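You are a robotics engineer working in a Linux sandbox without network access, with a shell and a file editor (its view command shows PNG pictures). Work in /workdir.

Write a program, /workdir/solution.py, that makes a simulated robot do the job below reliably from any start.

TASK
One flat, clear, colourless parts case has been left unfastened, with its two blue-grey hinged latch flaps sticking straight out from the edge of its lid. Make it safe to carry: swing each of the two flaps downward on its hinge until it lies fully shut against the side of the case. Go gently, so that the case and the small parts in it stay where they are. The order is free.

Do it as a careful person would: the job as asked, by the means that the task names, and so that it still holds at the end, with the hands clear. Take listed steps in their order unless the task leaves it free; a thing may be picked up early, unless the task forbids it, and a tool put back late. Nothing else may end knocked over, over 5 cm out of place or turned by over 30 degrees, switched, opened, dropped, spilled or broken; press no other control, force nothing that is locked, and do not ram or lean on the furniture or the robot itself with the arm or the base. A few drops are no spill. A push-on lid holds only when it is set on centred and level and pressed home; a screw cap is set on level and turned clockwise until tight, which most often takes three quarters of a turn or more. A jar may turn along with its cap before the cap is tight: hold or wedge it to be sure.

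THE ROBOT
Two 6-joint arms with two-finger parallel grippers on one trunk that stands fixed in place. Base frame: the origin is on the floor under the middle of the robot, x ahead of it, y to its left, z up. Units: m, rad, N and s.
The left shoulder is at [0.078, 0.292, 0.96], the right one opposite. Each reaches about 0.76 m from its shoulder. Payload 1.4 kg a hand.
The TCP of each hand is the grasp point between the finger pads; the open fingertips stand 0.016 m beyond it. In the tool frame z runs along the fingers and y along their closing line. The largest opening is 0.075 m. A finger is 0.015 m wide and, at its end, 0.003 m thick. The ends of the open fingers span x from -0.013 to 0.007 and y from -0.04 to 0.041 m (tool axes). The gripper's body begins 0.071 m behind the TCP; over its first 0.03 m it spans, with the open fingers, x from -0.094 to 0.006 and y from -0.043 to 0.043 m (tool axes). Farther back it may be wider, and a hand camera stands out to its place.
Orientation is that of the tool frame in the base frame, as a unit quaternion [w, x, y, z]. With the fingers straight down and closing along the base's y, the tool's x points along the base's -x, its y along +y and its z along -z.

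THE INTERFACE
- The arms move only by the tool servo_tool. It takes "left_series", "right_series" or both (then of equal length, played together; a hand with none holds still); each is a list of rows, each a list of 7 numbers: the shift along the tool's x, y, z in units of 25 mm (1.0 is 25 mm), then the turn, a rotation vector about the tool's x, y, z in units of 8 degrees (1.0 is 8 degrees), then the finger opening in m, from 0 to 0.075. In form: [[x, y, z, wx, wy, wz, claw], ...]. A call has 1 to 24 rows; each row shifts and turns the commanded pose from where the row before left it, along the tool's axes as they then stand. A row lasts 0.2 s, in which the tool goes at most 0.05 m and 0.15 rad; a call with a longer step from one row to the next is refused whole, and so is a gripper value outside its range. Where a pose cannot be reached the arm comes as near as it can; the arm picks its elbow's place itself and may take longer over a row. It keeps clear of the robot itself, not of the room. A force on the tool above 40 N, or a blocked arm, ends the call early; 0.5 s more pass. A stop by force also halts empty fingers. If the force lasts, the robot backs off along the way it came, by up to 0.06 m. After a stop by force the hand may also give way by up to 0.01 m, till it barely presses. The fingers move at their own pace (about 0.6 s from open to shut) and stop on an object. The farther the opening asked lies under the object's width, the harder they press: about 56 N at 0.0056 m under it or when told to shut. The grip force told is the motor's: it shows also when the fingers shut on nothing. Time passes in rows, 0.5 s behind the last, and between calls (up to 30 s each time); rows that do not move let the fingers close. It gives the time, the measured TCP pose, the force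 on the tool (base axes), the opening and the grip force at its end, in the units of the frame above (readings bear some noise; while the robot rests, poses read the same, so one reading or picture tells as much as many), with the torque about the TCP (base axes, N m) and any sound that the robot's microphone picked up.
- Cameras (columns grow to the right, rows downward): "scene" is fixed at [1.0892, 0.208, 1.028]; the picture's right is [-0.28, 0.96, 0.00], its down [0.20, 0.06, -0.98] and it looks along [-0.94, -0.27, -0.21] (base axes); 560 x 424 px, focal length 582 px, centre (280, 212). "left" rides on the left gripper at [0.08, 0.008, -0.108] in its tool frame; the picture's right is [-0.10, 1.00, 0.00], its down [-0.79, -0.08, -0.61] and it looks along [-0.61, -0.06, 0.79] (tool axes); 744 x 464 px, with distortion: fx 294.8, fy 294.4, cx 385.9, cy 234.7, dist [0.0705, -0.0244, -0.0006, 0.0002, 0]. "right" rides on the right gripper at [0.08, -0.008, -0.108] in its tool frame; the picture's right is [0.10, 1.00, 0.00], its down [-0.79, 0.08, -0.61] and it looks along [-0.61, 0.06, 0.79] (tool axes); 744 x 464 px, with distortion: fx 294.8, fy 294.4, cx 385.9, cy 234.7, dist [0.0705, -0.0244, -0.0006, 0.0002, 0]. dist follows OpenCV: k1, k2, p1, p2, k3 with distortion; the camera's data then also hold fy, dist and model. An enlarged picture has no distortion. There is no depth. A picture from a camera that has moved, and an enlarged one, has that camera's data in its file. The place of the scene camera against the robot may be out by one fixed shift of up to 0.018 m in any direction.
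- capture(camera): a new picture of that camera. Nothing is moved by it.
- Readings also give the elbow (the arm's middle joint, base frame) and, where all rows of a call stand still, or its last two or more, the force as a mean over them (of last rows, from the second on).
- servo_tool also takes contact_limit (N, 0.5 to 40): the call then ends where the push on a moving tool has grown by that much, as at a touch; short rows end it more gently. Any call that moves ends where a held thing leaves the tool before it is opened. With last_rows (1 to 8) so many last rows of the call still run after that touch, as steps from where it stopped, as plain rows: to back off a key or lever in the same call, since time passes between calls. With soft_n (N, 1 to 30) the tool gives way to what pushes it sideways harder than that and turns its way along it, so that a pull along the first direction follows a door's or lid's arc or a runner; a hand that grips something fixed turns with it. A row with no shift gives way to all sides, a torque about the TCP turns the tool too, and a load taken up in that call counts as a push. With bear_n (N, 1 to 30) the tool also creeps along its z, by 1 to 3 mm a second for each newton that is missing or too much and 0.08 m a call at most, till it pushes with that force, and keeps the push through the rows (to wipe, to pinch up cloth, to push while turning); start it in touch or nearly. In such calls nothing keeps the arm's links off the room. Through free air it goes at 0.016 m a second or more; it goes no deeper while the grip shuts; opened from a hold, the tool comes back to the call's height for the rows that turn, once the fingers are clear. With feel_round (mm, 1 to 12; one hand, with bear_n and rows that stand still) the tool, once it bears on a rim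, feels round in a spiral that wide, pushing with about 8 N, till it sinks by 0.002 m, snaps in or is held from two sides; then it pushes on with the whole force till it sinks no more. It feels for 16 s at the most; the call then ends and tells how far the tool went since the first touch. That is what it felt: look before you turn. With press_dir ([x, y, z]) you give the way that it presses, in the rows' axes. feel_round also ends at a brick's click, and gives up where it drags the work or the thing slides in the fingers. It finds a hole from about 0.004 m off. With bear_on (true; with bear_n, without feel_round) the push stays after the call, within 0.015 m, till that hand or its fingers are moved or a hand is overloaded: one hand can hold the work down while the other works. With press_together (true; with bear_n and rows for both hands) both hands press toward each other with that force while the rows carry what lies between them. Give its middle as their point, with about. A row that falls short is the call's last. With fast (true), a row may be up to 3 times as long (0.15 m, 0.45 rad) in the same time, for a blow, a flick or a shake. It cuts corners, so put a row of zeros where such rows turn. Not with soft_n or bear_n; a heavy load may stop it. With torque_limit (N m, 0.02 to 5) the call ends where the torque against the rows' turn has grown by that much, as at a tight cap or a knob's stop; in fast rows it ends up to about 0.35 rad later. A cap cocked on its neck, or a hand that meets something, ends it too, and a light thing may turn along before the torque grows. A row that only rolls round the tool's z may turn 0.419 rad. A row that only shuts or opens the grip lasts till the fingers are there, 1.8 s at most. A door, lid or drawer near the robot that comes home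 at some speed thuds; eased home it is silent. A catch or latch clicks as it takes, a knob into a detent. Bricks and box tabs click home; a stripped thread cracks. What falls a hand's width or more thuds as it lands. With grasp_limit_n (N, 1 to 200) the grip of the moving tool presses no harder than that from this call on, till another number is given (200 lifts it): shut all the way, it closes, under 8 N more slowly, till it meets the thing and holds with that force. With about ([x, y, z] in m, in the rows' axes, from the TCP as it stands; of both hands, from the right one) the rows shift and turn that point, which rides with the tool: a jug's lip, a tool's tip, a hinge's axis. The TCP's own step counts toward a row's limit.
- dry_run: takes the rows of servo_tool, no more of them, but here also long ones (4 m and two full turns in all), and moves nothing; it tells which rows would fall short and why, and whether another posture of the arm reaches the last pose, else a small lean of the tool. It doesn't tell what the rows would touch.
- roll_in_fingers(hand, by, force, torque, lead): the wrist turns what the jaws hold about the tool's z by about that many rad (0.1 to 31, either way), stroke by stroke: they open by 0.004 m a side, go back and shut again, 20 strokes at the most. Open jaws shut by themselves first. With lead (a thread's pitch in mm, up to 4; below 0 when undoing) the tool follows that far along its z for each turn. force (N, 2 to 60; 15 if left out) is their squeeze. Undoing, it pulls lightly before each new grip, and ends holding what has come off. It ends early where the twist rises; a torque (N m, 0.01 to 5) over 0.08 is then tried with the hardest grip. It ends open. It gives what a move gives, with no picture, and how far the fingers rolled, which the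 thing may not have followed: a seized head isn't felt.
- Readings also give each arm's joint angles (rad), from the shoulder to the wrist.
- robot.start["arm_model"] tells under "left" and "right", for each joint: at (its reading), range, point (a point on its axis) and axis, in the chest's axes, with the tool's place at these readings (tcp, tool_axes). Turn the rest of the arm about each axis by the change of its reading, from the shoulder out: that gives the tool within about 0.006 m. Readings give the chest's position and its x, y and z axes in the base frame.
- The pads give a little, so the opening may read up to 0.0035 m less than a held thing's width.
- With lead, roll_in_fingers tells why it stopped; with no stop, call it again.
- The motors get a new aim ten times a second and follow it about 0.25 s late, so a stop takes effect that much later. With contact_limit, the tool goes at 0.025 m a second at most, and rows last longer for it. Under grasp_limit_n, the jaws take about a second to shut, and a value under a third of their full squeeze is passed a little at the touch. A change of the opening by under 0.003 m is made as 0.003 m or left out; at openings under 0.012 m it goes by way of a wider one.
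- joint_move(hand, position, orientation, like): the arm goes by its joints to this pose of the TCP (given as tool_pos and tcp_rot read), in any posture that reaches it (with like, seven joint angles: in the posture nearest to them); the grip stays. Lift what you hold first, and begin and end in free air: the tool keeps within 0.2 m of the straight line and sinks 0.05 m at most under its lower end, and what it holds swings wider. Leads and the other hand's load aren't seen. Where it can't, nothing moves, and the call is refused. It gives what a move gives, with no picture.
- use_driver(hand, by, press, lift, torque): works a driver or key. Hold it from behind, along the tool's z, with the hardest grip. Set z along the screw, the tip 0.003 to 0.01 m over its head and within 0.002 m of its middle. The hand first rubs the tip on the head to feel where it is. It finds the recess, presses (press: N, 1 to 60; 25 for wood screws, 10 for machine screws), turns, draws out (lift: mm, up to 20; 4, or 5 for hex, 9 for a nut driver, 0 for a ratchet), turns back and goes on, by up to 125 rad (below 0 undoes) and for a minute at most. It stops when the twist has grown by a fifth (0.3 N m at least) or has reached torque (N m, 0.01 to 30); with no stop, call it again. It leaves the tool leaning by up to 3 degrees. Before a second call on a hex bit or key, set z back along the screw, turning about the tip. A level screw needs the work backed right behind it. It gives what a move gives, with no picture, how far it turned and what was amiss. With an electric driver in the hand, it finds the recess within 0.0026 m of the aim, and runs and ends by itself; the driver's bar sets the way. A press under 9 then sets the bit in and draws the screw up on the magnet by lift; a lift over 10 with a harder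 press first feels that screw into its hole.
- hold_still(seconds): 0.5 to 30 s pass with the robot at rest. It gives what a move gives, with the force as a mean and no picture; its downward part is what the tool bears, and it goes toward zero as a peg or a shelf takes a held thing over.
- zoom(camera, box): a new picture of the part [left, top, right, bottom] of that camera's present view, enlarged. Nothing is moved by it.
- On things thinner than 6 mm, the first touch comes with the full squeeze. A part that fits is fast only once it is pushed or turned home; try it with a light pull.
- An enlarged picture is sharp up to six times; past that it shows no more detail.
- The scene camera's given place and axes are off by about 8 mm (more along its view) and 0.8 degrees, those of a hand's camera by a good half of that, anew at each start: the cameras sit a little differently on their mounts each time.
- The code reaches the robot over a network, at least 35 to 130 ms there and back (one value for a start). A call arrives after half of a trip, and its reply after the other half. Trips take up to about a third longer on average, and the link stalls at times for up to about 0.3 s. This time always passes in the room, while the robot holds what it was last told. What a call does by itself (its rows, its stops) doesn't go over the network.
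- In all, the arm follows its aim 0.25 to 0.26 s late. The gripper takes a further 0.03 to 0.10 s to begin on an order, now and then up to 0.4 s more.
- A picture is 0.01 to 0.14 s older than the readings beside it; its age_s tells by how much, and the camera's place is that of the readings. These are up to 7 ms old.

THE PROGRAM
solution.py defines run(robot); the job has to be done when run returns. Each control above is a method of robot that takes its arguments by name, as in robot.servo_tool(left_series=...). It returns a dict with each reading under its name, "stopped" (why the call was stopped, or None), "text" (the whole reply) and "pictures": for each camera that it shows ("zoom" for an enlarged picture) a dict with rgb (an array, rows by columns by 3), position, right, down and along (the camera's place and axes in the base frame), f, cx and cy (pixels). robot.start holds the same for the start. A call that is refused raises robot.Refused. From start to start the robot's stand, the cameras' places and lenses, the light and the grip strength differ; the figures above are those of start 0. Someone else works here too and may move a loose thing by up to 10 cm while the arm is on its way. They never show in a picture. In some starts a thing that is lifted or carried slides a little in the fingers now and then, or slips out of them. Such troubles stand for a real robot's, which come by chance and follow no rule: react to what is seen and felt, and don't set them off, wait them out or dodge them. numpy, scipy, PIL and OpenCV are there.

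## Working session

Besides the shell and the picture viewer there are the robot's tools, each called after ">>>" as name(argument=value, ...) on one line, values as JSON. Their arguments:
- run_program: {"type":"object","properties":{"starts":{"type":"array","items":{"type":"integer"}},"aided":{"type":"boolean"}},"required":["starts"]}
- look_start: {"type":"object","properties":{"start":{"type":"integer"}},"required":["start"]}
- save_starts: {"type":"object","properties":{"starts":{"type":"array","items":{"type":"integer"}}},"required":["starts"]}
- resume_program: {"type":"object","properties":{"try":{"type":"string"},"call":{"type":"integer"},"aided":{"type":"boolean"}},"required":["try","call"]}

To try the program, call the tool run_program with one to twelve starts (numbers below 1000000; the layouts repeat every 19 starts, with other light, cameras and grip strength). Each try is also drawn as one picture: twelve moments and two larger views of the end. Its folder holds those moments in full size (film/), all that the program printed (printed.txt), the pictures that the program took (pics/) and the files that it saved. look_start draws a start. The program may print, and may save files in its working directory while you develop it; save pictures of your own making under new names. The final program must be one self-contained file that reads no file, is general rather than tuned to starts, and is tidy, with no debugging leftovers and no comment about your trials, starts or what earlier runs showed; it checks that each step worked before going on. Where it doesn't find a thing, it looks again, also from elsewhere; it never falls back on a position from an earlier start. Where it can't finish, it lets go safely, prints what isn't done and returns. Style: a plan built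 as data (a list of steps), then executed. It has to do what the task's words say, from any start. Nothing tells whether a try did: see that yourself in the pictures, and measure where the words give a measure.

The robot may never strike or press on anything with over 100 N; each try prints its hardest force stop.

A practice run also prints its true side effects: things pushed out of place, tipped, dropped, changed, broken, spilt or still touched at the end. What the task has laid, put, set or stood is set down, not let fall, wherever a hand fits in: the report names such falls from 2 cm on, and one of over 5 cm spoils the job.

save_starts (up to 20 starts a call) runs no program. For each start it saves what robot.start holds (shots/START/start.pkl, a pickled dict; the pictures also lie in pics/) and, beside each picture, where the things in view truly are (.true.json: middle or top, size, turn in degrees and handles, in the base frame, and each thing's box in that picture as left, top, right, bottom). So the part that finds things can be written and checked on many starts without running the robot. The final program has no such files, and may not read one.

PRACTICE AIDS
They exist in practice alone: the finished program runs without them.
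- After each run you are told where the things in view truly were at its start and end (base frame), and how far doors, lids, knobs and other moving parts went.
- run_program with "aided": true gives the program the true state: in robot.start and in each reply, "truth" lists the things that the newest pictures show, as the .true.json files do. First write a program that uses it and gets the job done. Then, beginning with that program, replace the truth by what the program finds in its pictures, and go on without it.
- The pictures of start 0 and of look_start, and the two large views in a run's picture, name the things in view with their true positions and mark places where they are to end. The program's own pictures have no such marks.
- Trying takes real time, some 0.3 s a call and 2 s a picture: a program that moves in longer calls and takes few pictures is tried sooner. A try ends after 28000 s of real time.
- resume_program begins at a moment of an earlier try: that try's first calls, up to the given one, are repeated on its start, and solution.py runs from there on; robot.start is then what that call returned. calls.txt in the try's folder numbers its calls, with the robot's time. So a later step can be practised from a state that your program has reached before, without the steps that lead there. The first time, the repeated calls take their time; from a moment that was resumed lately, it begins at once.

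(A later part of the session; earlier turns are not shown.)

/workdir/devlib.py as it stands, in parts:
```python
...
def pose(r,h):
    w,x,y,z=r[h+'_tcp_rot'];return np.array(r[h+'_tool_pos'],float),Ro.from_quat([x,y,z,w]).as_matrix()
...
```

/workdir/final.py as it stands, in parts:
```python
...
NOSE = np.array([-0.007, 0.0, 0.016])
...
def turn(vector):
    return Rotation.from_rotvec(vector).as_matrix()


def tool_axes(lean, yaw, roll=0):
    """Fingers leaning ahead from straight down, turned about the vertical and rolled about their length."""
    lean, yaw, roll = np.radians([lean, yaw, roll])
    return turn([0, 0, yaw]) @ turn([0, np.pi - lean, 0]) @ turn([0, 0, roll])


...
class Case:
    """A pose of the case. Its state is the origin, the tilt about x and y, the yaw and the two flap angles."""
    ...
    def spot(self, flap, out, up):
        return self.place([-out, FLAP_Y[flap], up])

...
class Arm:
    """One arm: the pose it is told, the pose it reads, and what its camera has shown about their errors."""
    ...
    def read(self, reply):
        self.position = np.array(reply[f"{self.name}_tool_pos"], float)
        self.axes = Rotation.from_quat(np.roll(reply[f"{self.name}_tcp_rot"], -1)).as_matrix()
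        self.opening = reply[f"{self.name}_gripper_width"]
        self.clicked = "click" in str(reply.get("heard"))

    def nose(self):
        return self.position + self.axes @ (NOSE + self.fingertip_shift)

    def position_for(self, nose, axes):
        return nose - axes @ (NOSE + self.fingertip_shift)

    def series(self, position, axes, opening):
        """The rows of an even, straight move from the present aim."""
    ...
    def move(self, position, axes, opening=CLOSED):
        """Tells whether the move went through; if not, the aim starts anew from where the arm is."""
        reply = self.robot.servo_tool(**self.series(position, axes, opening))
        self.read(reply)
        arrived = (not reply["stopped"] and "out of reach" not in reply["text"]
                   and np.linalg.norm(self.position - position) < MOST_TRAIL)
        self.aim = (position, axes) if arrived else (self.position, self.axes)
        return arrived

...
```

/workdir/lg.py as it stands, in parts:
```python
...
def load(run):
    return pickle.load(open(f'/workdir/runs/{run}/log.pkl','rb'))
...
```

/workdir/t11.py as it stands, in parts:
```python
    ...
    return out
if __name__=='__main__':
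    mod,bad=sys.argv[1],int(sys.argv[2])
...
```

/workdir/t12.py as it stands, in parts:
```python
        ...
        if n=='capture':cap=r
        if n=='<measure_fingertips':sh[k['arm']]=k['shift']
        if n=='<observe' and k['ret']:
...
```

>>> resume_program(try="014_start12345", call=38, aided=true)

```text
start 12345: the program ran to its end; ended at 38 s after 2 calls; force stops 0; side effects: case latch left is still touched; picture: runs/016_start12345/film.png
truly, at the start (base frame, m): upper clear parts case left latch middle [0.676, 0.08, 0.797], turned to 90.0 degrees (shut 0.0, open 90.0); upper clear parts case right latch middle [0.676, -0.08, 0.797], turned to 90.0 degrees (shut 0.0, open 90.0); brass pinion middle [0.723, -0.114, 0.757], turned -98.0 degrees; brass pinion middle [0.725, -0.082, 0.757], turned -71.0 degrees; brass pinion middle [0.749, -0.099, 0.757], turned -97.0 degrees; wheel hex middle [0.723, -0.015, 0.756], turned -80.0 degrees; wheel hex middle [0.725, 0.017, 0.756], turned -96.0 degrees; wheel hex middle [0.725, 0.116, 0.756], turned -105.0 degrees; wheel hex middle [0.723, 0.084, 0.756], turned -113.0 degrees; wheel hex middle [0.749, 0.0, 0.756], turned -98.0 degrees
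truly, at the end (base frame, m): upper clear parts case left latch middle [0.685, 0.081, 0.792], turned to -0.0 degrees (shut 0.0, open 90.0); upper clear parts case right latch middle [0.678, -0.08, 0.806], turned to 90.0 degrees (shut 0.0, open 90.0); wheel hex middle [0.725, 0.085, 0.756], turned -113.0 degrees; wheel hex middle [0.727, 0.117, 0.756], turned -105.0 degrees; wheel hex middle [0.751, 0.099, 0.756], turned -105.0 degrees; wheel hex middle [0.727, 0.017, 0.756], turned -97.0 degrees; wheel hex middle [0.725, -0.015, 0.756], turned -80.0 degrees; wheel hex middle [0.751, 0.0, 0.756], turned -98.0 degrees; upper clear parts case lid middle [0.782, 0.0, 0.798], turned to 2.7 degrees (shut 0.0, open 115.0); upper clear parts case middle [0.78, 0.0, 0.77], turned -90.0 degrees; cream spur gear middle [0.825, 0.099, 0.757], turned -90.0 degrees; rod end middle [0.819, 0.017, 0.755], turned -95.0 degrees; brass pinion middle [0.726, -0.082, 0.757], turned -71.0 degrees; rod end middle [0.817, -0.015, 0.755], turned -81.0 degrees; rod end middle [0.843, -0.001, 0.755], turned -76.0 degrees; brass pinion middle [0.75, -0.099, 0.757], turned -97.0 degrees
truly, parts that move: upper clear parts case left latch turns from 0 (shut) to 90 (open) degrees: 90 at the start, -0 to 90 on the way, -0 at the end; upper clear parts case right latch turns from 0 (shut) to 90 (open) degrees: 90 at the start, 90 to 90 on the way, 90 at the end; upper clear parts case lid turns from 0 (shut) to 115 (open) degrees: -0 at the start, -0 to 2.7 on the way, 2.7 at the end
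clock: 37.6
left_tool_pos: [0.6691, 0.083, 0.7887]
left_tcp_rot: [0.428, 0.109, 0.896, -0.046]
left_force: [-13.2, 5.2, 2.2]
left_ft_torque: [0.01, -0.03, 0.07]
left_gripper_width: 0.0
left_grasp_force: 42.5
left_joint angles: [0.365, 1.119, 0.0, 1.103, 0.035, 1.677, 0.073]
left_elbow: [0.3009, 0.2078, 1.0751]
right_tool_pos: [0.4203, -0.2387, 0.9804]
right_tcp_rot: [0.217, 0.0, 0.976, -0.002]
right_force: [3.4, 0.5, 0.4]
right_ft_torque: [0.0, -0.05, -0.02]
right_gripper_width: 0.0
right_grasp_force: 42.9
right_joint angles: [0.185, 0.124, 0.0, 1.707, 0.88, 1.653, 0.169]
right_elbow: [0.1121, -0.29, 1.222]
left joints allow a turn about the tool's z of: [2.094, -1.92]
chest position: [-0.0002, 0.0001, 0.96]
chest axes: [[1.0, 0.0, 0.0], [0.0, 1.0, 0.0], [0.0, 0.0, 1.0]]
heard: click
{'name': 'upper clear parts case left latch', 'centre': [0.685, 0.081, 0.792], 'handles': [[0.684, 0.081, 0.784]], 'moves': 'turns', 'axis': [0.01, 1.0, 0.0], 'pivot': [0.689, 0.081, 0.802], 'now': -0.0, 'shut_open': [0.0, 90.0]}
{'name': 'upper clear parts case right latch', 'centre': [0.678, -0.08, 0.806], 'handles': [[0.67, -0.08, 0.806]], 'moves': 'turns', 'axis': [0.01, 1.0, 0.0], 'pivot': [0.688, -0.08, 0.802], 'now': 90.0, 'shut_open': [0.0, 90.0]}
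{'name': 'upper clear parts case lid', 'centre': [0.782, 0.0, 0.798], 'handles': [[0.69, 0.001, 0.802]], 'moves': 'turns', 'axis': [0.01, 1.0, 0.0], 'pivot': [0.874, -0.001, 0.793], 'now': 2.6, 'shut_open': [0.0, 115.0]}
```

```bash
cd /workdir && cat > solution.py <<'E'
import pickle
def run(robot):
    s=robot.start
    r=robot.capture(camera='left')
    pickle.dump((s,r),open('log.pkl','wb'))
E
```

```text
(no output)
```

>>> resume_program(try="014_start12345", call=31, aided=true)

```text
start 12345: the program ran to its end; ended at 32 s after 1 calls; force stops 0; side effects: none; picture: runs/017_start12345/film.png
truly, at the start (base frame, m): upper clear parts case left latch middle [0.676, 0.08, 0.797], turned to 90.0 degrees (shut 0.0, open 90.0); upper clear parts case right latch middle [0.676, -0.08, 0.797], turned to 90.0 degrees (shut 0.0, open 90.0); brass pinion middle [0.723, -0.114, 0.757], turned -98.0 degrees; brass pinion middle [0.725, -0.082, 0.757], turned -71.0 degrees; brass pinion middle [0.749, -0.099, 0.757], turned -97.0 degrees; wheel hex middle [0.723, -0.015, 0.756], turned -80.0 degrees; wheel hex middle [0.725, 0.017, 0.756], turned -96.0 degrees; wheel hex middle [0.725, 0.116, 0.756], turned -105.0 degrees; wheel hex middle [0.723, 0.084, 0.756], turned -113.0 degrees; wheel hex middle [0.749, 0.0, 0.756], turned -98.0 degrees
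truly, at the end (base frame, m): upper clear parts case left latch middle [0.679, 0.08, 0.785], turned to 21.8 degrees (shut 0.0, open 90.0); upper clear parts case right latch middle [0.676, -0.08, 0.797], turned to 90.0 degrees (shut 0.0, open 90.0); wheel hex middle [0.723, 0.084, 0.756], turned -113.0 degrees; wheel hex middle [0.725, 0.116, 0.756], turned -105.0 degrees; wheel hex middle [0.749, 0.099, 0.756], turned -104.0 degrees; wheel hex middle [0.725, 0.017, 0.756], turned -96.0 degrees; wheel hex middle [0.723, -0.015, 0.756], turned -80.0 degrees; wheel hex middle [0.749, 0.0, 0.756], turned -98.0 degrees; upper clear parts case lid middle [0.78, 0.0, 0.794], turned to -0.0 degrees (shut 0.0, open 115.0); upper clear parts case middle [0.778, 0.0, 0.77], turned -90.0 degrees; cream spur gear middle [0.822, 0.099, 0.757], turned -90.0 degrees; rod end middle [0.817, 0.017, 0.755], turned -94.0 degrees; brass pinion middle [0.725, -0.082, 0.757], turned -71.0 degrees; rod end middle [0.815, -0.015, 0.755], turned -81.0 degrees; rod end middle [0.841, 0.0, 0.755], turned -76.0 degrees; brass pinion middle [0.749, -0.099, 0.757], turned -97.0 degrees
truly, parts that move: upper clear parts case left latch turns from 0 (shut) to 90 (open) degrees: 90 at the start, 21.8 to 90 on the way, 21.8 at the end; upper clear parts case right latch turns from 0 (shut) to 90 (open) degrees: 90 at the start, 90 to 90 on the way, 90 at the end; upper clear parts case lid turns from 0 (shut) to 115 (open) degrees: -0 at the start, -0 to -0 on the way, -0 at the end
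```

>>> resume_program(try="014_start12345", call=33, aided=true)

```text
start 12345: the program ran to its end; ended at 34 s after 1 calls; force stops 0; side effects: case latch left is still touched; picture: runs/018_start12345/film.png
truly, at the start (base frame, m): upper clear parts case left latch middle [0.676, 0.08, 0.797], turned to 90.0 degrees (shut 0.0, open 90.0); upper clear parts case right latch middle [0.676, -0.08, 0.797], turned to 90.0 degrees (shut 0.0, open 90.0); brass pinion middle [0.723, -0.114, 0.757], turned -98.0 degrees; brass pinion middle [0.725, -0.082, 0.757], turned -71.0 degrees; brass pinion middle [0.749, -0.099, 0.757], turned -97.0 degrees; wheel hex middle [0.723, -0.015, 0.756], turned -80.0 degrees; wheel hex middle [0.725, 0.017, 0.756], turned -96.0 degrees; wheel hex middle [0.725, 0.116, 0.756], turned -105.0 degrees; wheel hex middle [0.723, 0.084, 0.756], turned -113.0 degrees; wheel hex middle [0.749, 0.0, 0.756], turned -98.0 degrees
truly, at the end (base frame, m): upper clear parts case left latch middle [0.68, 0.08, 0.785], turned to 20.8 degrees (shut 0.0, open 90.0); upper clear parts case right latch middle [0.676, -0.08, 0.797], turned to 90.0 degrees (shut 0.0, open 90.0); wheel hex middle [0.723, 0.084, 0.756], turned -113.0 degrees; wheel hex middle [0.725, 0.116, 0.756], turned -105.0 degrees; wheel hex middle [0.749, 0.099, 0.756], turned -104.0 degrees; wheel hex middle [0.725, 0.017, 0.756], turned -96.0 degrees; wheel hex middle [0.723, -0.015, 0.756], turned -80.0 degrees; wheel hex middle [0.749, 0.0, 0.756], turned -98.0 degrees; upper clear parts case lid middle [0.78, 0.0, 0.794], turned to 0.0 degrees (shut 0.0, open 115.0); upper clear parts case middle [0.778, 0.0, 0.77], turned -90.0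 degrees; cream spur gear middle [0.822, 0.099, 0.757], turned -90.0 degrees; rod end middle [0.817, 0.017, 0.755], turned -94.0 degrees; brass pinion middle [0.725, -0.082, 0.757], turned -71.0 degrees; rod end middle [0.815, -0.015, 0.755], turned -81.0 degrees; rod end middle [0.841, 0.0, 0.755], turned -76.0 degrees; brass pinion middle [0.749, -0.099, 0.757], turned -97.0 degrees
truly, parts that move: upper clear parts case left latch turns from 0 (shut) to 90 (open) degrees: 90 at the start, 20.8 to 90 on the way, 20.8 at the end; upper clear parts case right latch turns from 0 (shut) to 90 (open) degrees: 90 at the start, 90 to 90 on the way, 90 at the end; upper clear parts case lid turns from 0 (shut) to 115 (open) degrees: -0 at the start, -0 to -0 on the way, 0 at the end
```

>>> resume_program(try="014_start12345", call=35, aided=true)

```text
start 12345: the program ran to its end; ended at 35 s after 1 calls; force stops 0; side effects: case latch left is still touched; case latch left does not stay where it was left; picture: runs/019_start12345/film.png
truly, at the start (base frame, m): upper clear parts case left latch middle [0.676, 0.08, 0.797], turned to 90.0 degrees (shut 0.0, open 90.0); upper clear parts case right latch middle [0.676, -0.08, 0.797], turned to 90.0 degrees (shut 0.0, open 90.0); brass pinion middle [0.723, -0.114, 0.757], turned -98.0 degrees; brass pinion middle [0.725, -0.082, 0.757], turned -71.0 degrees; brass pinion middle [0.749, -0.099, 0.757], turned -97.0 degrees; wheel hex middle [0.723, -0.015, 0.756], turned -80.0 degrees; wheel hex middle [0.725, 0.017, 0.756], turned -96.0 degrees; wheel hex middle [0.725, 0.116, 0.756], turned -105.0 degrees; wheel hex middle [0.723, 0.084, 0.756], turned -113.0 degrees; wheel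 hex middle [0.749, 0.0, 0.756], turned -98.0 degrees
truly, at the end (base frame, m): upper clear parts case left latch middle [0.68, 0.08, 0.785], turned to 19.5 degrees (shut 0.0, open 90.0); upper clear parts case right latch middle [0.676, -0.08, 0.797], turned to 90.0 degrees (shut 0.0, open 90.0); wheel hex middle [0.723, 0.084, 0.756], turned -113.0 degrees; wheel hex middle [0.725, 0.116, 0.756], turned -105.0 degrees; wheel hex middle [0.749, 0.099, 0.756], turned -104.0 degrees; wheel hex middle [0.725, 0.017, 0.756], turned -96.0 degrees; wheel hex middle [0.723, -0.015, 0.756], turned -80.0 degrees; wheel hex middle [0.749, 0.0, 0.756], turned -98.0 degrees; upper clear parts case lid middle [0.78, 0.0, 0.794], turned to 0.0 degrees (shut 0.0, open 115.0); upper clear parts case middle [0.778, 0.0, 0.77], turned -90.0 degrees; cream spur gear middle [0.822, 0.099, 0.757], turned -90.0 degrees; rod end middle [0.817, 0.017, 0.755], turned -94.0 degrees; brass pinion middle [0.725, -0.082, 0.757], turned -71.0 degrees; rod end middle [0.815, -0.015, 0.755], turned -81.0 degrees; rod end middle [0.841, 0.0, 0.755], turned -76.0 degrees; brass pinion middle [0.749, -0.099, 0.757], turned -97.0 degrees
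truly, parts that move: upper clear parts case left latch turns from 0 (shut) to 90 (open) degrees: 90 at the start, 19.5 to 90 on the way, 19.5 at the end; upper clear parts case right latch turns from 0 (shut) to 90 (open) degrees: 90 at the start, 90 to 90 on the way, 90 at the end; upper clear parts case lid turns from 0 (shut) to 115 (open) degrees: -0 at the start, -0 to -0 on the way, 0 at the end
```

>>> resume_program(try="014_start12345", call=36, aided=true)

```text
start 12345: the program ran to its end; ended at 36 s after 1 calls; force stops 0; side effects: case latch left is still touched; case latch left does not stay where it was left; picture: runs/020_start12345/film.png
truly, at the start (base frame, m): upper clear parts case left latch middle [0.676, 0.08, 0.797], turned to 90.0 degrees (shut 0.0, open 90.0); upper clear parts case right latch middle [0.676, -0.08, 0.797], turned to 90.0 degrees (shut 0.0, open 90.0); brass pinion middle [0.723, -0.114, 0.757], turned -98.0 degrees; brass pinion middle [0.725, -0.082, 0.757], turned -71.0 degrees; brass pinion middle [0.749, -0.099, 0.757], turned -97.0 degrees; wheel hex middle [0.723, -0.015, 0.756], turned -80.0 degrees; wheel hex middle [0.725, 0.017, 0.756], turned -96.0 degrees; wheel hex middle [0.725, 0.116, 0.756], turned -105.0 degrees; wheel hex middle [0.723, 0.084, 0.756], turned -113.0 degrees; wheel hex middle [0.749, 0.0, 0.756], turned -98.0 degrees
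truly, at the end (base frame, m): upper clear parts case left latch middle [0.68, 0.08, 0.785], turned to 17.2 degrees (shut 0.0, open 90.0); upper clear parts case right latch middle [0.676, -0.08, 0.797], turned to 90.0 degrees (shut 0.0, open 90.0); wheel hex middle [0.723, 0.084, 0.756], turned -113.0 degrees; wheel hex middle [0.725, 0.116, 0.756], turned -105.0 degrees; wheel hex middle [0.749, 0.099, 0.756], turned -104.0 degrees; wheel hex middle [0.725, 0.017, 0.756], turned -96.0 degrees; wheel hex middle [0.723, -0.015, 0.756], turned -80.0 degrees; wheel hex middle [0.749, 0.0, 0.756], turned -98.0 degrees; upper clear parts case lid middle [0.78, 0.0, 0.794], turned to 0.1 degrees (shut 0.0, open 115.0); upper clear parts case middle [0.778, 0.0, 0.77], turned -90.0 degrees; cream spur gear middle [0.822, 0.099, 0.757], turned -90.0 degrees; rod end middle [0.817, 0.017, 0.755], turned -94.0 degrees; brass pinion middle [0.725, -0.082, 0.757], turned -71.0 degrees; rod end middle [0.815, -0.015, 0.755], turned -81.0 degrees; rod end middle [0.841, 0.0, 0.755], turned -76.0 degrees; brass pinion middle [0.749, -0.099, 0.757], turned -97.0 degrees
truly, parts that move: upper clear parts case left latch turns from 0 (shut) to 90 (open) degrees: 90 at the start, 17.2 to 90 on the way, 17.2 at the end; upper clear parts case right latch turns from 0 (shut) to 90 (open) degrees: 90 at the start, 90 to 90 on the way, 90 at the end; upper clear parts case lid turns from 0 (shut) to 115 (open) degrees: -0 at the start, -0 to 0.1 on the way, 0.1 at the end
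```

>>> resume_program(try="014_start12345", call=37, aided=true)

```text
start 12345: the program ran to its end; ended at 37 s after 1 calls; force stops 0; side effects: case latch left is still touched; picture: runs/021_start12345/film.png
truly, at the start (base frame, m): upper clear parts case left latch middle [0.676, 0.08, 0.797], turned to 90.0 degrees (shut 0.0, open 90.0); upper clear parts case right latch middle [0.676, -0.08, 0.797], turned to 90.0 degrees (shut 0.0, open 90.0); brass pinion middle [0.723, -0.114, 0.757], turned -98.0 degrees; brass pinion middle [0.725, -0.082, 0.757], turned -71.0 degrees; brass pinion middle [0.749, -0.099, 0.757], turned -97.0 degrees; wheel hex middle [0.723, -0.015, 0.756], turned -80.0 degrees; wheel hex middle [0.725, 0.017, 0.756], turned -96.0 degrees; wheel hex middle [0.725, 0.116, 0.756], turned -105.0 degrees; wheel hex middle [0.723, 0.084, 0.756], turned -113.0 degrees; wheel hex middle [0.749, 0.0, 0.756], turned -98.0 degrees
truly, at the end (base frame, m): upper clear parts case left latch middle [0.682, 0.081, 0.788], turned to 8.1 degrees (shut 0.0, open 90.0); upper clear parts case right latch middle [0.677, -0.08, 0.802], turned to 90.0 degrees (shut 0.0, open 90.0); wheel hex middle [0.724, 0.084, 0.756], turned -113.0 degrees; wheel hex middle [0.726, 0.116, 0.756], turned -105.0 degrees; wheel hex middle [0.75, 0.099, 0.756], turned -104.0 degrees; wheel hex middle [0.726, 0.017, 0.756], turned -96.0 degrees; wheel hex middle [0.723, -0.015, 0.756], turned -80.0 degrees; wheel hex middle [0.749, 0.0, 0.756], turned -98.0 degrees; upper clear parts case lid middle [0.781, 0.0, 0.796], turned to 1.5 degrees (shut 0.0, open 115.0); upper clear parts case middle [0.779, 0.0, 0.77], turned -90.0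 degrees; cream spur gear middle [0.823, 0.099, 0.757], turned -90.0 degrees; rod end middle [0.818, 0.017, 0.755], turned -94.0 degrees; brass pinion middle [0.725, -0.082, 0.757], turned -71.0 degrees; rod end middle [0.816, -0.015, 0.755], turned -81.0 degrees; rod end middle [0.842, 0.0, 0.755], turned -76.0 degrees; brass pinion middle [0.749, -0.099, 0.757], turned -97.0 degrees
truly, parts that move: upper clear parts case left latch turns from 0 (shut) to 90 (open) degrees: 90 at the start, 8.1 to 90 on the way, 8.1 at the end; upper clear parts case right latch turns from 0 (shut) to 90 (open) degrees: 90 at the start, 90 to 90 on the way, 90 at the end; upper clear parts case lid turns from 0 (shut) to 115 (open) degrees: 0.1 at the start, 0.1 to 1.5 on the way, 1.5 at the end
```

```bash
cd /workdir && cat > t13.py <<'E'
import pickle,numpy as np,glob,sys
from final import *
from devlib import pose
np.set_printoptions(precision=1,suppress=True,linewidth=200)
for n,c in [('017',31),('018',33),('019',35),('020',36),('021',37),('016',38)]:
    s=pickle.load(open(f'runs/{n}_start12345/log.pkl','rb'))[0]
    p,R=pose(s,'left');nose=p+R@(NOSE+np.array([4.5,.8,-1.2])*1e-3)
    T={t['name'].split()[-2]:t for t in s.get('truth',[])}
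    print(c,nose*1e3,s['left_force'],s.get('heard'),T.get('left',{}).get('now'),T.get('left',{}).get('pivot'))
log=pickle.load(open('runs/015_start12345/log.pkl','rb'))
on=False
for n,k,r in log:
    if n=='<observe':c=k['case']
    if n=='>stroke':on=True;print('case',Case(c).spot(k[0],0,0)*1e3)
    if n=='<stroke':break
    if on and n=='servo_tool':
        p,R=pose(r,'left');nose=p+R@(NOSE+np.array([4.5,.8,-1.2])*1e-3);T={t['name'].split()[-2]:t for t in r.get('truth',[])}
        print(nose*1e3,r['left_force'],r.get('heard'),T.get('left',{}).get('now'),T.get('left',{}).get('pivot'))
E
python t13.py; ls runs/*/log.pkl | wc -l; ls runs | cut -c1-3 | sort | uniq -c | tr '\n' ' '
```

```text
31 [678.4  78.5 791.6] [0.2, 0.3, 2.4] None 21.8 [0.687, 0.08, 0.793]
33 [673.6  80.9 774.7] [-8.4, 3.6, 1.9] None 20.8 [0.687, 0.08, 0.793]
35 [674.3  81.4 774.7] [-11.8, 4.6, 2.0] None 19.5 [0.687, 0.08, 0.793]
36 [675.   81.  775.5] [-0.6, 0.5, -1.3] None 17.2 [0.687, 0.08, 0.793]
37 [678.4  81.2 778.5] [-7.9, 2.9, 0.8] None 8.1 [0.688, 0.081, 0.798]
38 [682.   80.8 781.3] [-13.2, 5.2, 2.2] click -0.0 [0.689, 0.081, 0.802]
case [688.1  78.8 793.2]
[677.5  77.3 841.8] [2.3, -0.2, 1.7] None 90.0 [0.686, 0.08, 0.793]
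[676.6  79.7 833.4] [5.7, -3.0, 1.3] None 90.0 [0.686, 0.08, 0.793]
[676.1  79.7 828.3] [-0.2, -0.1, 2.4] None 90.0 [0.686, 0.08, 0.793]
[675.6  79.3 822.2] [0.4, 0.1, 1.6] None 90.0 [0.686, 0.08, 0.793]
[675.2  79.9 814.1] [-6.6, 3.0, 2.2] None 90.0 [0.686, 0.08, 0.793]
[675.   80.  809.2] [-6.2, 2.0, 1.2] None 90.0 [0.686, 0.08, 0.793]
[674.7  79.8 806.7] [-5.2, 2.8, 2.0] None 83.5 [0.687, 0.08, 0.793]
[675.1  79.6 803. ] [-11.9, 4.6, 2.7] None 71.7 [0.687, 0.08, 0.793]
[675.6  79.2 800.1] [-5.7, 1.8, 1.6] None 61.5 [0.687, 0.08, 0.793]
[676.8  79.2 796.3] [-5.7, 2.1, 1.9] None 48.4 [0.687, 0.08, 0.793]
[677.6  78.4 795.8] [-2.6, 0.5, 1.5] None 43.3 [0.687, 0.08, 0.793]
[678.4  78.  792.7] [-5.7, 2.8, 3.2] None 31.8 [0.687, 0.08, 0.793]
[678.   78.2 784.8] [-1.3, 0.1, 2.3] click 0.1 [0.687, 0.08, 0.793]
[646.2  80.4 814.7] [6.9, -2.0, -1.6] None 0.1 [0.687, 0.08, 0.793]
50
      1 002       1 003       1 004       4 005       8 006       1 007       4 008       4 009       5 010      12 011       3 012      12 013      12 014       2 015       1 016       1 017       1 018       1 019       1 020       1 021 
```

```bash
cd /workdir && cat > strokes.py <<'E'
import sys,glob,pickle,numpy as np
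from final import *
from devlib import pose
def truth(r): return {t['name'].split()[-2]:t for t in (r or {}).get('truth',[])}
def strokes(d):
    log=pickle.load(open(d+'/log.pkl','rb'));sh={};aim={h:pose(log[0][2],h) for h in('left','right')};S=None;out=[]
    for n,k,r in log:
        if n=='<measure_fingertips':sh[k['arm']]=k['shift']
        if n=='<observe' and k['ret']:case=Case(k['case']);arm=k['arm']
        if n=='>stroke':S=[];flap=k[0]
        if n=='<stroke':out.append(dict(run=d[5:],flap=flap,arm=arm,S=np.array(S[:-1],float)));S=None
        if n=='servo_tool':
            h='left' if 'left_series' in k else 'right';p,R=aim[h]
            for row in k[h+'_series']:p=p+R@np.array(row[:3])*.025;R=R@turn(np.array(row[3:6])*np.radians(8))
            aim[h]=p,R
            if r['stopped'] or 'out of reach' in r['text']:aim[h]=pose(r,h)
            if S is not None:
                def rel(p,R):
                    v=case.axes.T@(p+R@(NOSE+sh[h])-case.spot(flap,0,0))*1e3;return -v[0],v[2]
                T=truth(r)
                S.append([*rel(p,R),*rel(*pose(r,h)),T.get(('left','right')[flap],{}).get('now',np.nan),'click' in str(r.get('heard')),r[h+'_force'][0],r[h+'_force'][2],T.get('case',{}).get('now',np.nan)])
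    return out
if __name__=='__main__':
    import cv2
    A=[s for n in sys.argv[1:] for d in sorted(glob.glob('runs/%s_*/log.pkl'%n)) for s in strokes(d[:-8])]
    W,H,k=160,330,5;cols=10;im=np.full((H*((len(A)+cols-1)//cols),W*cols,3),255,np.uint8)
    for i,s in enumerate(A):
        o=np.array([W*(i%cols)+W-40,H*(i//cols)+170]);P=lambda a,b:tuple((o+[-a*k,-b*k]).astype(int).tolist())
        for th,c in((0,(170,170,170)),(21,(200,200,100))):
            t=np.radians(th);f=lambda x,z:P(x*np.cos(t)-z*np.sin(t),x*np.sin(t)+z*np.cos(t))
            cv2.line(im,f(4.6,1.6),f(4.6,-20.2),c,2)
        cv2.circle(im,P(0,0),3,(0,0,0),-1)
        S=s['S'];S=S[S[:,3]<31]
        for j,c in((0,(255,150,0)),(2,(0,0,220))):
            for a,b in zip(S[:-1],S[1:]):cv2.line(im,P(*a[j:j+2]),P(*b[j:j+2]),c,1,cv2.LINE_AA)
            for a in S:cv2.circle(im,P(*a[j:j+2]),2,c,-1)
        cv2.putText(im,s['run'].replace('start','')+s['arm'][0],(W*(i%cols)+3,H*(i//cols)+12),0,.4,(0,0,0))
    cv2.imwrite('pics/strokes.png',im)
    print(len(A),'lowest',np.sort([s['S'][:,3].min().round() for s in A]))
    print('rise',np.sort([(s['S'][-1,3]-s['S'][:,3].min()).round() for s in A]))
E
python strokes.py 009 011 015
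```

```text
37 lowest [-16. -16. -16. -16. -16. -16. -16. -15. -15. -15. -15. -15. -15. -15. -15. -15. -14. -14. -14. -14. -13. -13. -13. -13. -13. -13. -13. -12. -12. -12. -12.
 -12. -11. -11. -11.  -8.  59.]
rise [0. 0. 0. 0. 0. 0. 0. 0. 1. 2. 2. 2. 2. 3. 3. 3. 3. 3. 3. 3. 3. 3. 4. 4. 4. 5. 5. 5. 5. 5. 5. 5. 5. 6. 6. 6. 7.]
```

View /workdir/pics/strokes.png

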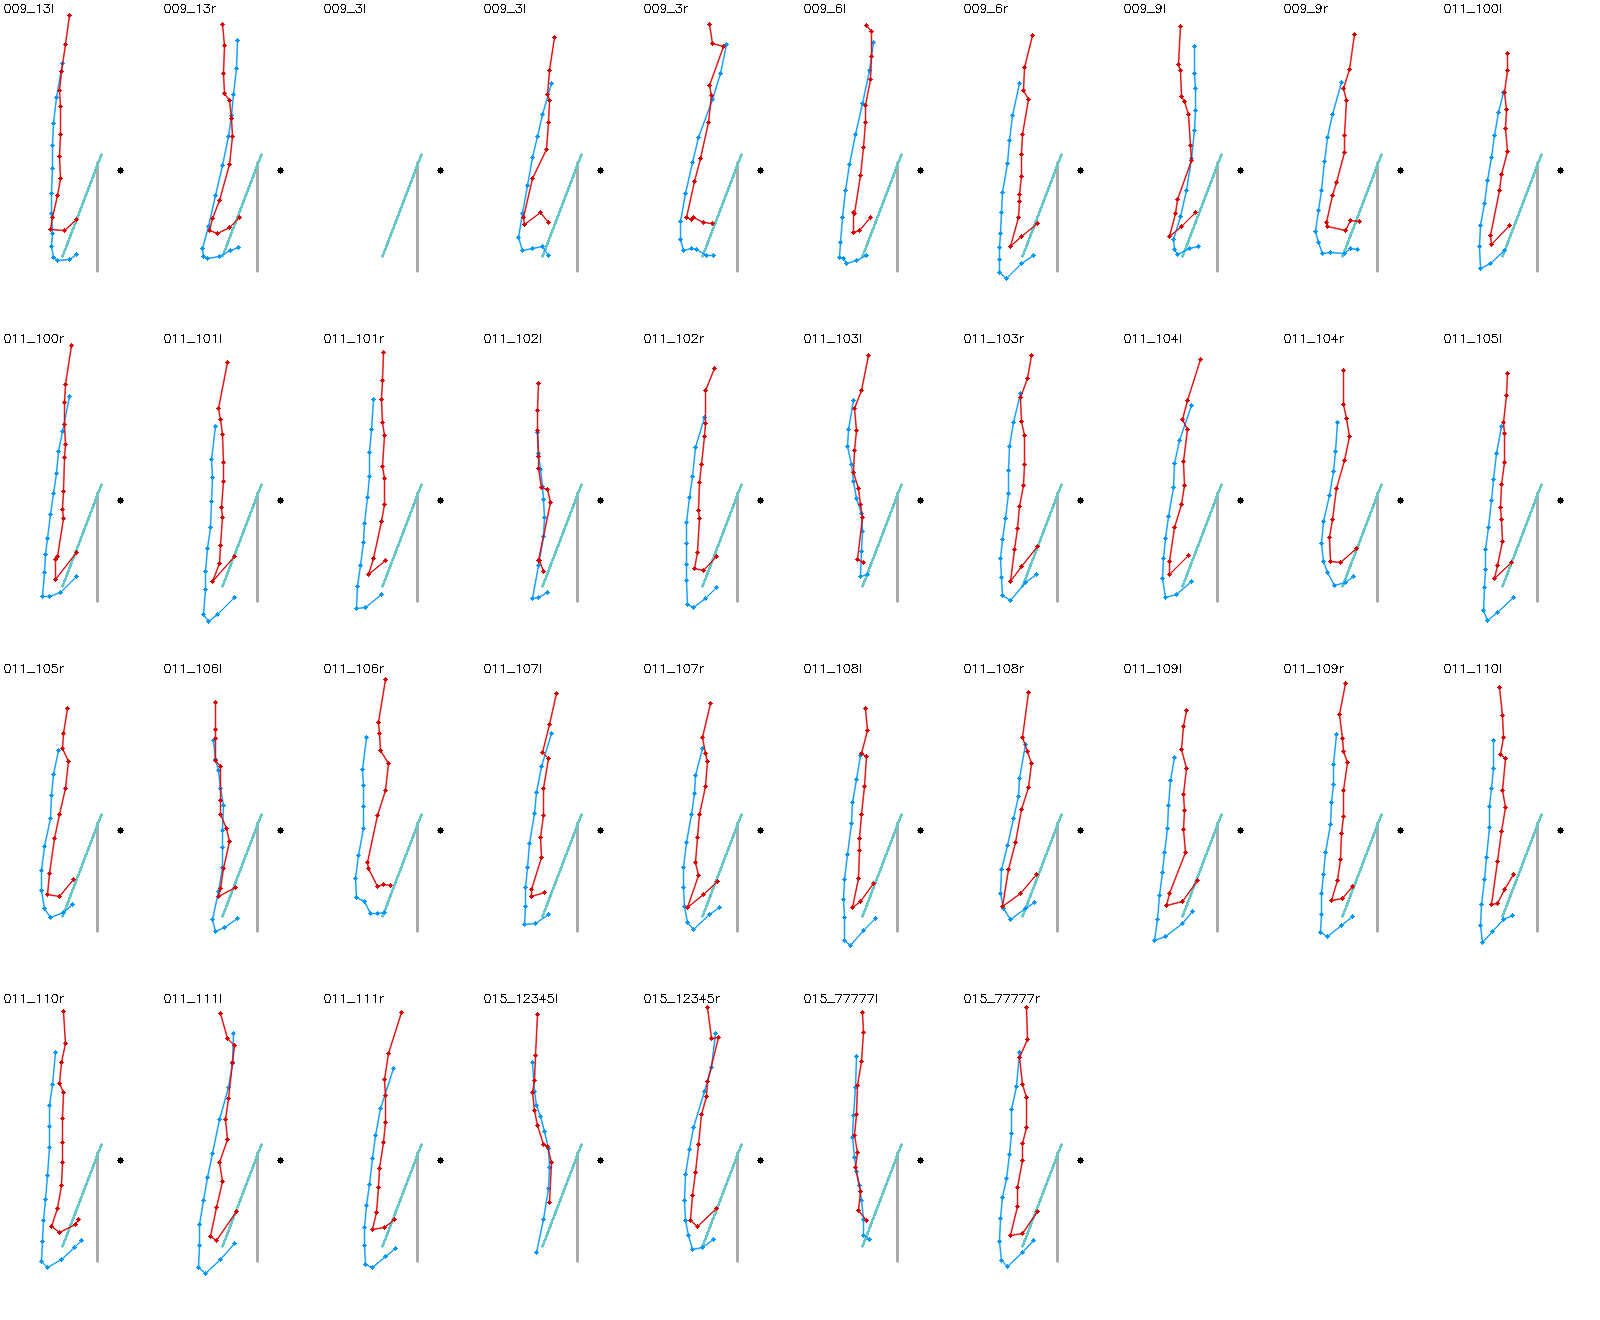

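```bash
cd /workdir && cat > solution.py <<'E'
import sys;sys.path.insert(0,'/workdir')
import pickle,numpy as np
from final import *
def run(robot):
    arm=Arm(robot,'left',1);arm.fingertip_shift=np.array([4.5,.8,-1.2])*1e-3
    axes=tool_axes(52,-12)
    def go(x,z):
        r=robot.servo_tool(**arm.series(arm.position_for(np.array([x,.08,z]),axes),axes,0));arm.read(r);arm.aim=arm.position_for(np.array([x,.08,z]),axes),axes
        print(x,z,(arm.nose()*1e3).round(),r['left_force'],r.get('heard'),r['stopped'],[(t['name'][-10:],t['now']) for t in r['truth'] if 'now' in t and 'case' in t['name']])
    go(.66,.86);go(.71,.85)
    for z in(.825,.815,.805,.795,.785,.775,.765):go(.71,z)
    go(.70,.86)
E
```

```text
(no output)
```

>>> resume_program(try="014_start12345", call=39, aided=true)

```text
start 12345: the program ran to its end; ended at 49 s after 10 calls; force stops 0; side effects: none; picture: runs/022_start12345/film.png
truly, at the start (base frame, m): upper clear parts case left latch middle [0.676, 0.08, 0.797], turned to 90.0 degrees (shut 0.0, open 90.0); upper clear parts case right latch middle [0.676, -0.08, 0.797], turned to 90.0 degrees (shut 0.0, open 90.0); brass pinion middle [0.723, -0.114, 0.757], turned -98.0 degrees; brass pinion middle [0.725, -0.082, 0.757], turned -71.0 degrees; brass pinion middle [0.749, -0.099, 0.757], turned -97.0 degrees; wheel hex middle [0.723, -0.015, 0.756], turned -80.0 degrees; wheel hex middle [0.725, 0.017, 0.756], turned -96.0 degrees; wheel hex middle [0.725, 0.116, 0.756], turned -105.0 degrees; wheel hex middle [0.723, 0.084, 0.756], turned -113.0 degrees; wheel hex middle [0.749, 0.0, 0.756], turned -98.0 degrees
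truly, at the end (base frame, m): upper clear parts case left latch middle [0.685, 0.081, 0.79], turned to 0.0 degrees (shut 0.0, open 90.0); upper clear parts case right latch middle [0.678, -0.08, 0.805], turned to 90.0 degrees (shut 0.0, open 90.0); wheel hex middle [0.725, 0.085, 0.756], turned -113.0 degrees; wheel hex middle [0.727, 0.117, 0.756], turned -105.0 degrees; wheel hex middle [0.751, 0.099, 0.756], turned -105.0 degrees; wheel hex middle [0.727, 0.017, 0.756], turned -97.0 degrees; upper clear parts case lid middle [0.782, 0.0, 0.797], turned to 2.3 degrees (shut 0.0, open 115.0); wheel hex middle [0.725, -0.015, 0.756], turned -80.0 degrees; wheel hex middle [0.751, 0.0, 0.756], turned -98.0 degrees; upper clear parts case middle [0.78, 0.0, 0.77], turned -90.0 degrees; cream spur gear middle [0.825, 0.099, 0.757], turned -90.0 degrees; rod end middle [0.819, 0.017, 0.755], turned -95.0 degrees; rod end middle [0.817, -0.015, 0.755], turned -81.0 degrees; brass pinion middle [0.726, -0.082, 0.757], turned -71.0 degrees; rod end middle [0.843, -0.001, 0.755], turned -76.0 degrees; brass pinion middle [0.75, -0.099, 0.757], turned -97.0 degrees
truly, parts that move: upper clear parts case left latch turns from 0 (shut) to 90 (open) degrees: 90 at the start, -0 to 90 on the way, 0 at the end; upper clear parts case right latch turns from 0 (shut) to 90 (open) degrees: 90 at the start, 90 to 90 on the way, 90 at the end; upper clear parts case lid turns from 0 (shut) to 115 (open) degrees: 2.6 at the start, 2.3 to 2.6 on the way, 2.3 at the end
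0.66 0.86 [658.  79. 853.] [0.4, 1.3, -1.3] None None [('left latch', -0.0), ('ight latch', 90.0), ('s case lid', 2.3)]
0.71 0.85 [711.  78. 864.] [-4.9, 1.4, -1.8] None None [('left latch', -0.0), ('ight latch', 90.0), ('s case lid', 2.3)]
0.71 0.825 [713.  77. 847.] [8.0, -2.4, 1.1] None None [('left latch', -0.0), ('ight latch', 90.0), ('s case lid', 2.3)]
0.71 0.815 [714.  77. 836.] [0.4, -0.4, 2.6] None None [('left latch', -0.0), ('ight latch', 90.0), ('s case lid', 2.3)]
0.71 0.805 [712.  78. 824.] [-9.9, 3.7, 2.3] None None [('left latch', -0.0), ('ight latch', 90.0), ('s case lid', 2.3)]
0.71 0.795 [713.  77. 816.] [-7.0, 2.9, 2.4] None None [('left latch', -0.0), ('ight latch', 90.0), ('s case lid', 2.3)]
0.71 0.785 [716.  76. 813.] [-2.2, 1.9, 2.4] None None [('left latch', 0.0), ('ight latch', 90.0), ('s case lid', 2.3)]
0.71 0.775 [721.  74. 813.] [-4.5, 1.4, 3.4] None None [('left latch', 0.0), ('ight latch', 90.0), ('s case lid', 2.3)]
0.71 0.765 [727.  72. 812.] [-3.7, 0.8, 5.0] None None [('left latch', 0.0), ('ight latch', 90.0), ('s case lid', 2.3)]
0.7 0.86 [700.  80. 855.] [3.6, -1.7, -2.4] None None [('left latch', 0.0), ('ight latch', 90.0), ('s case lid', 2.3)]
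```

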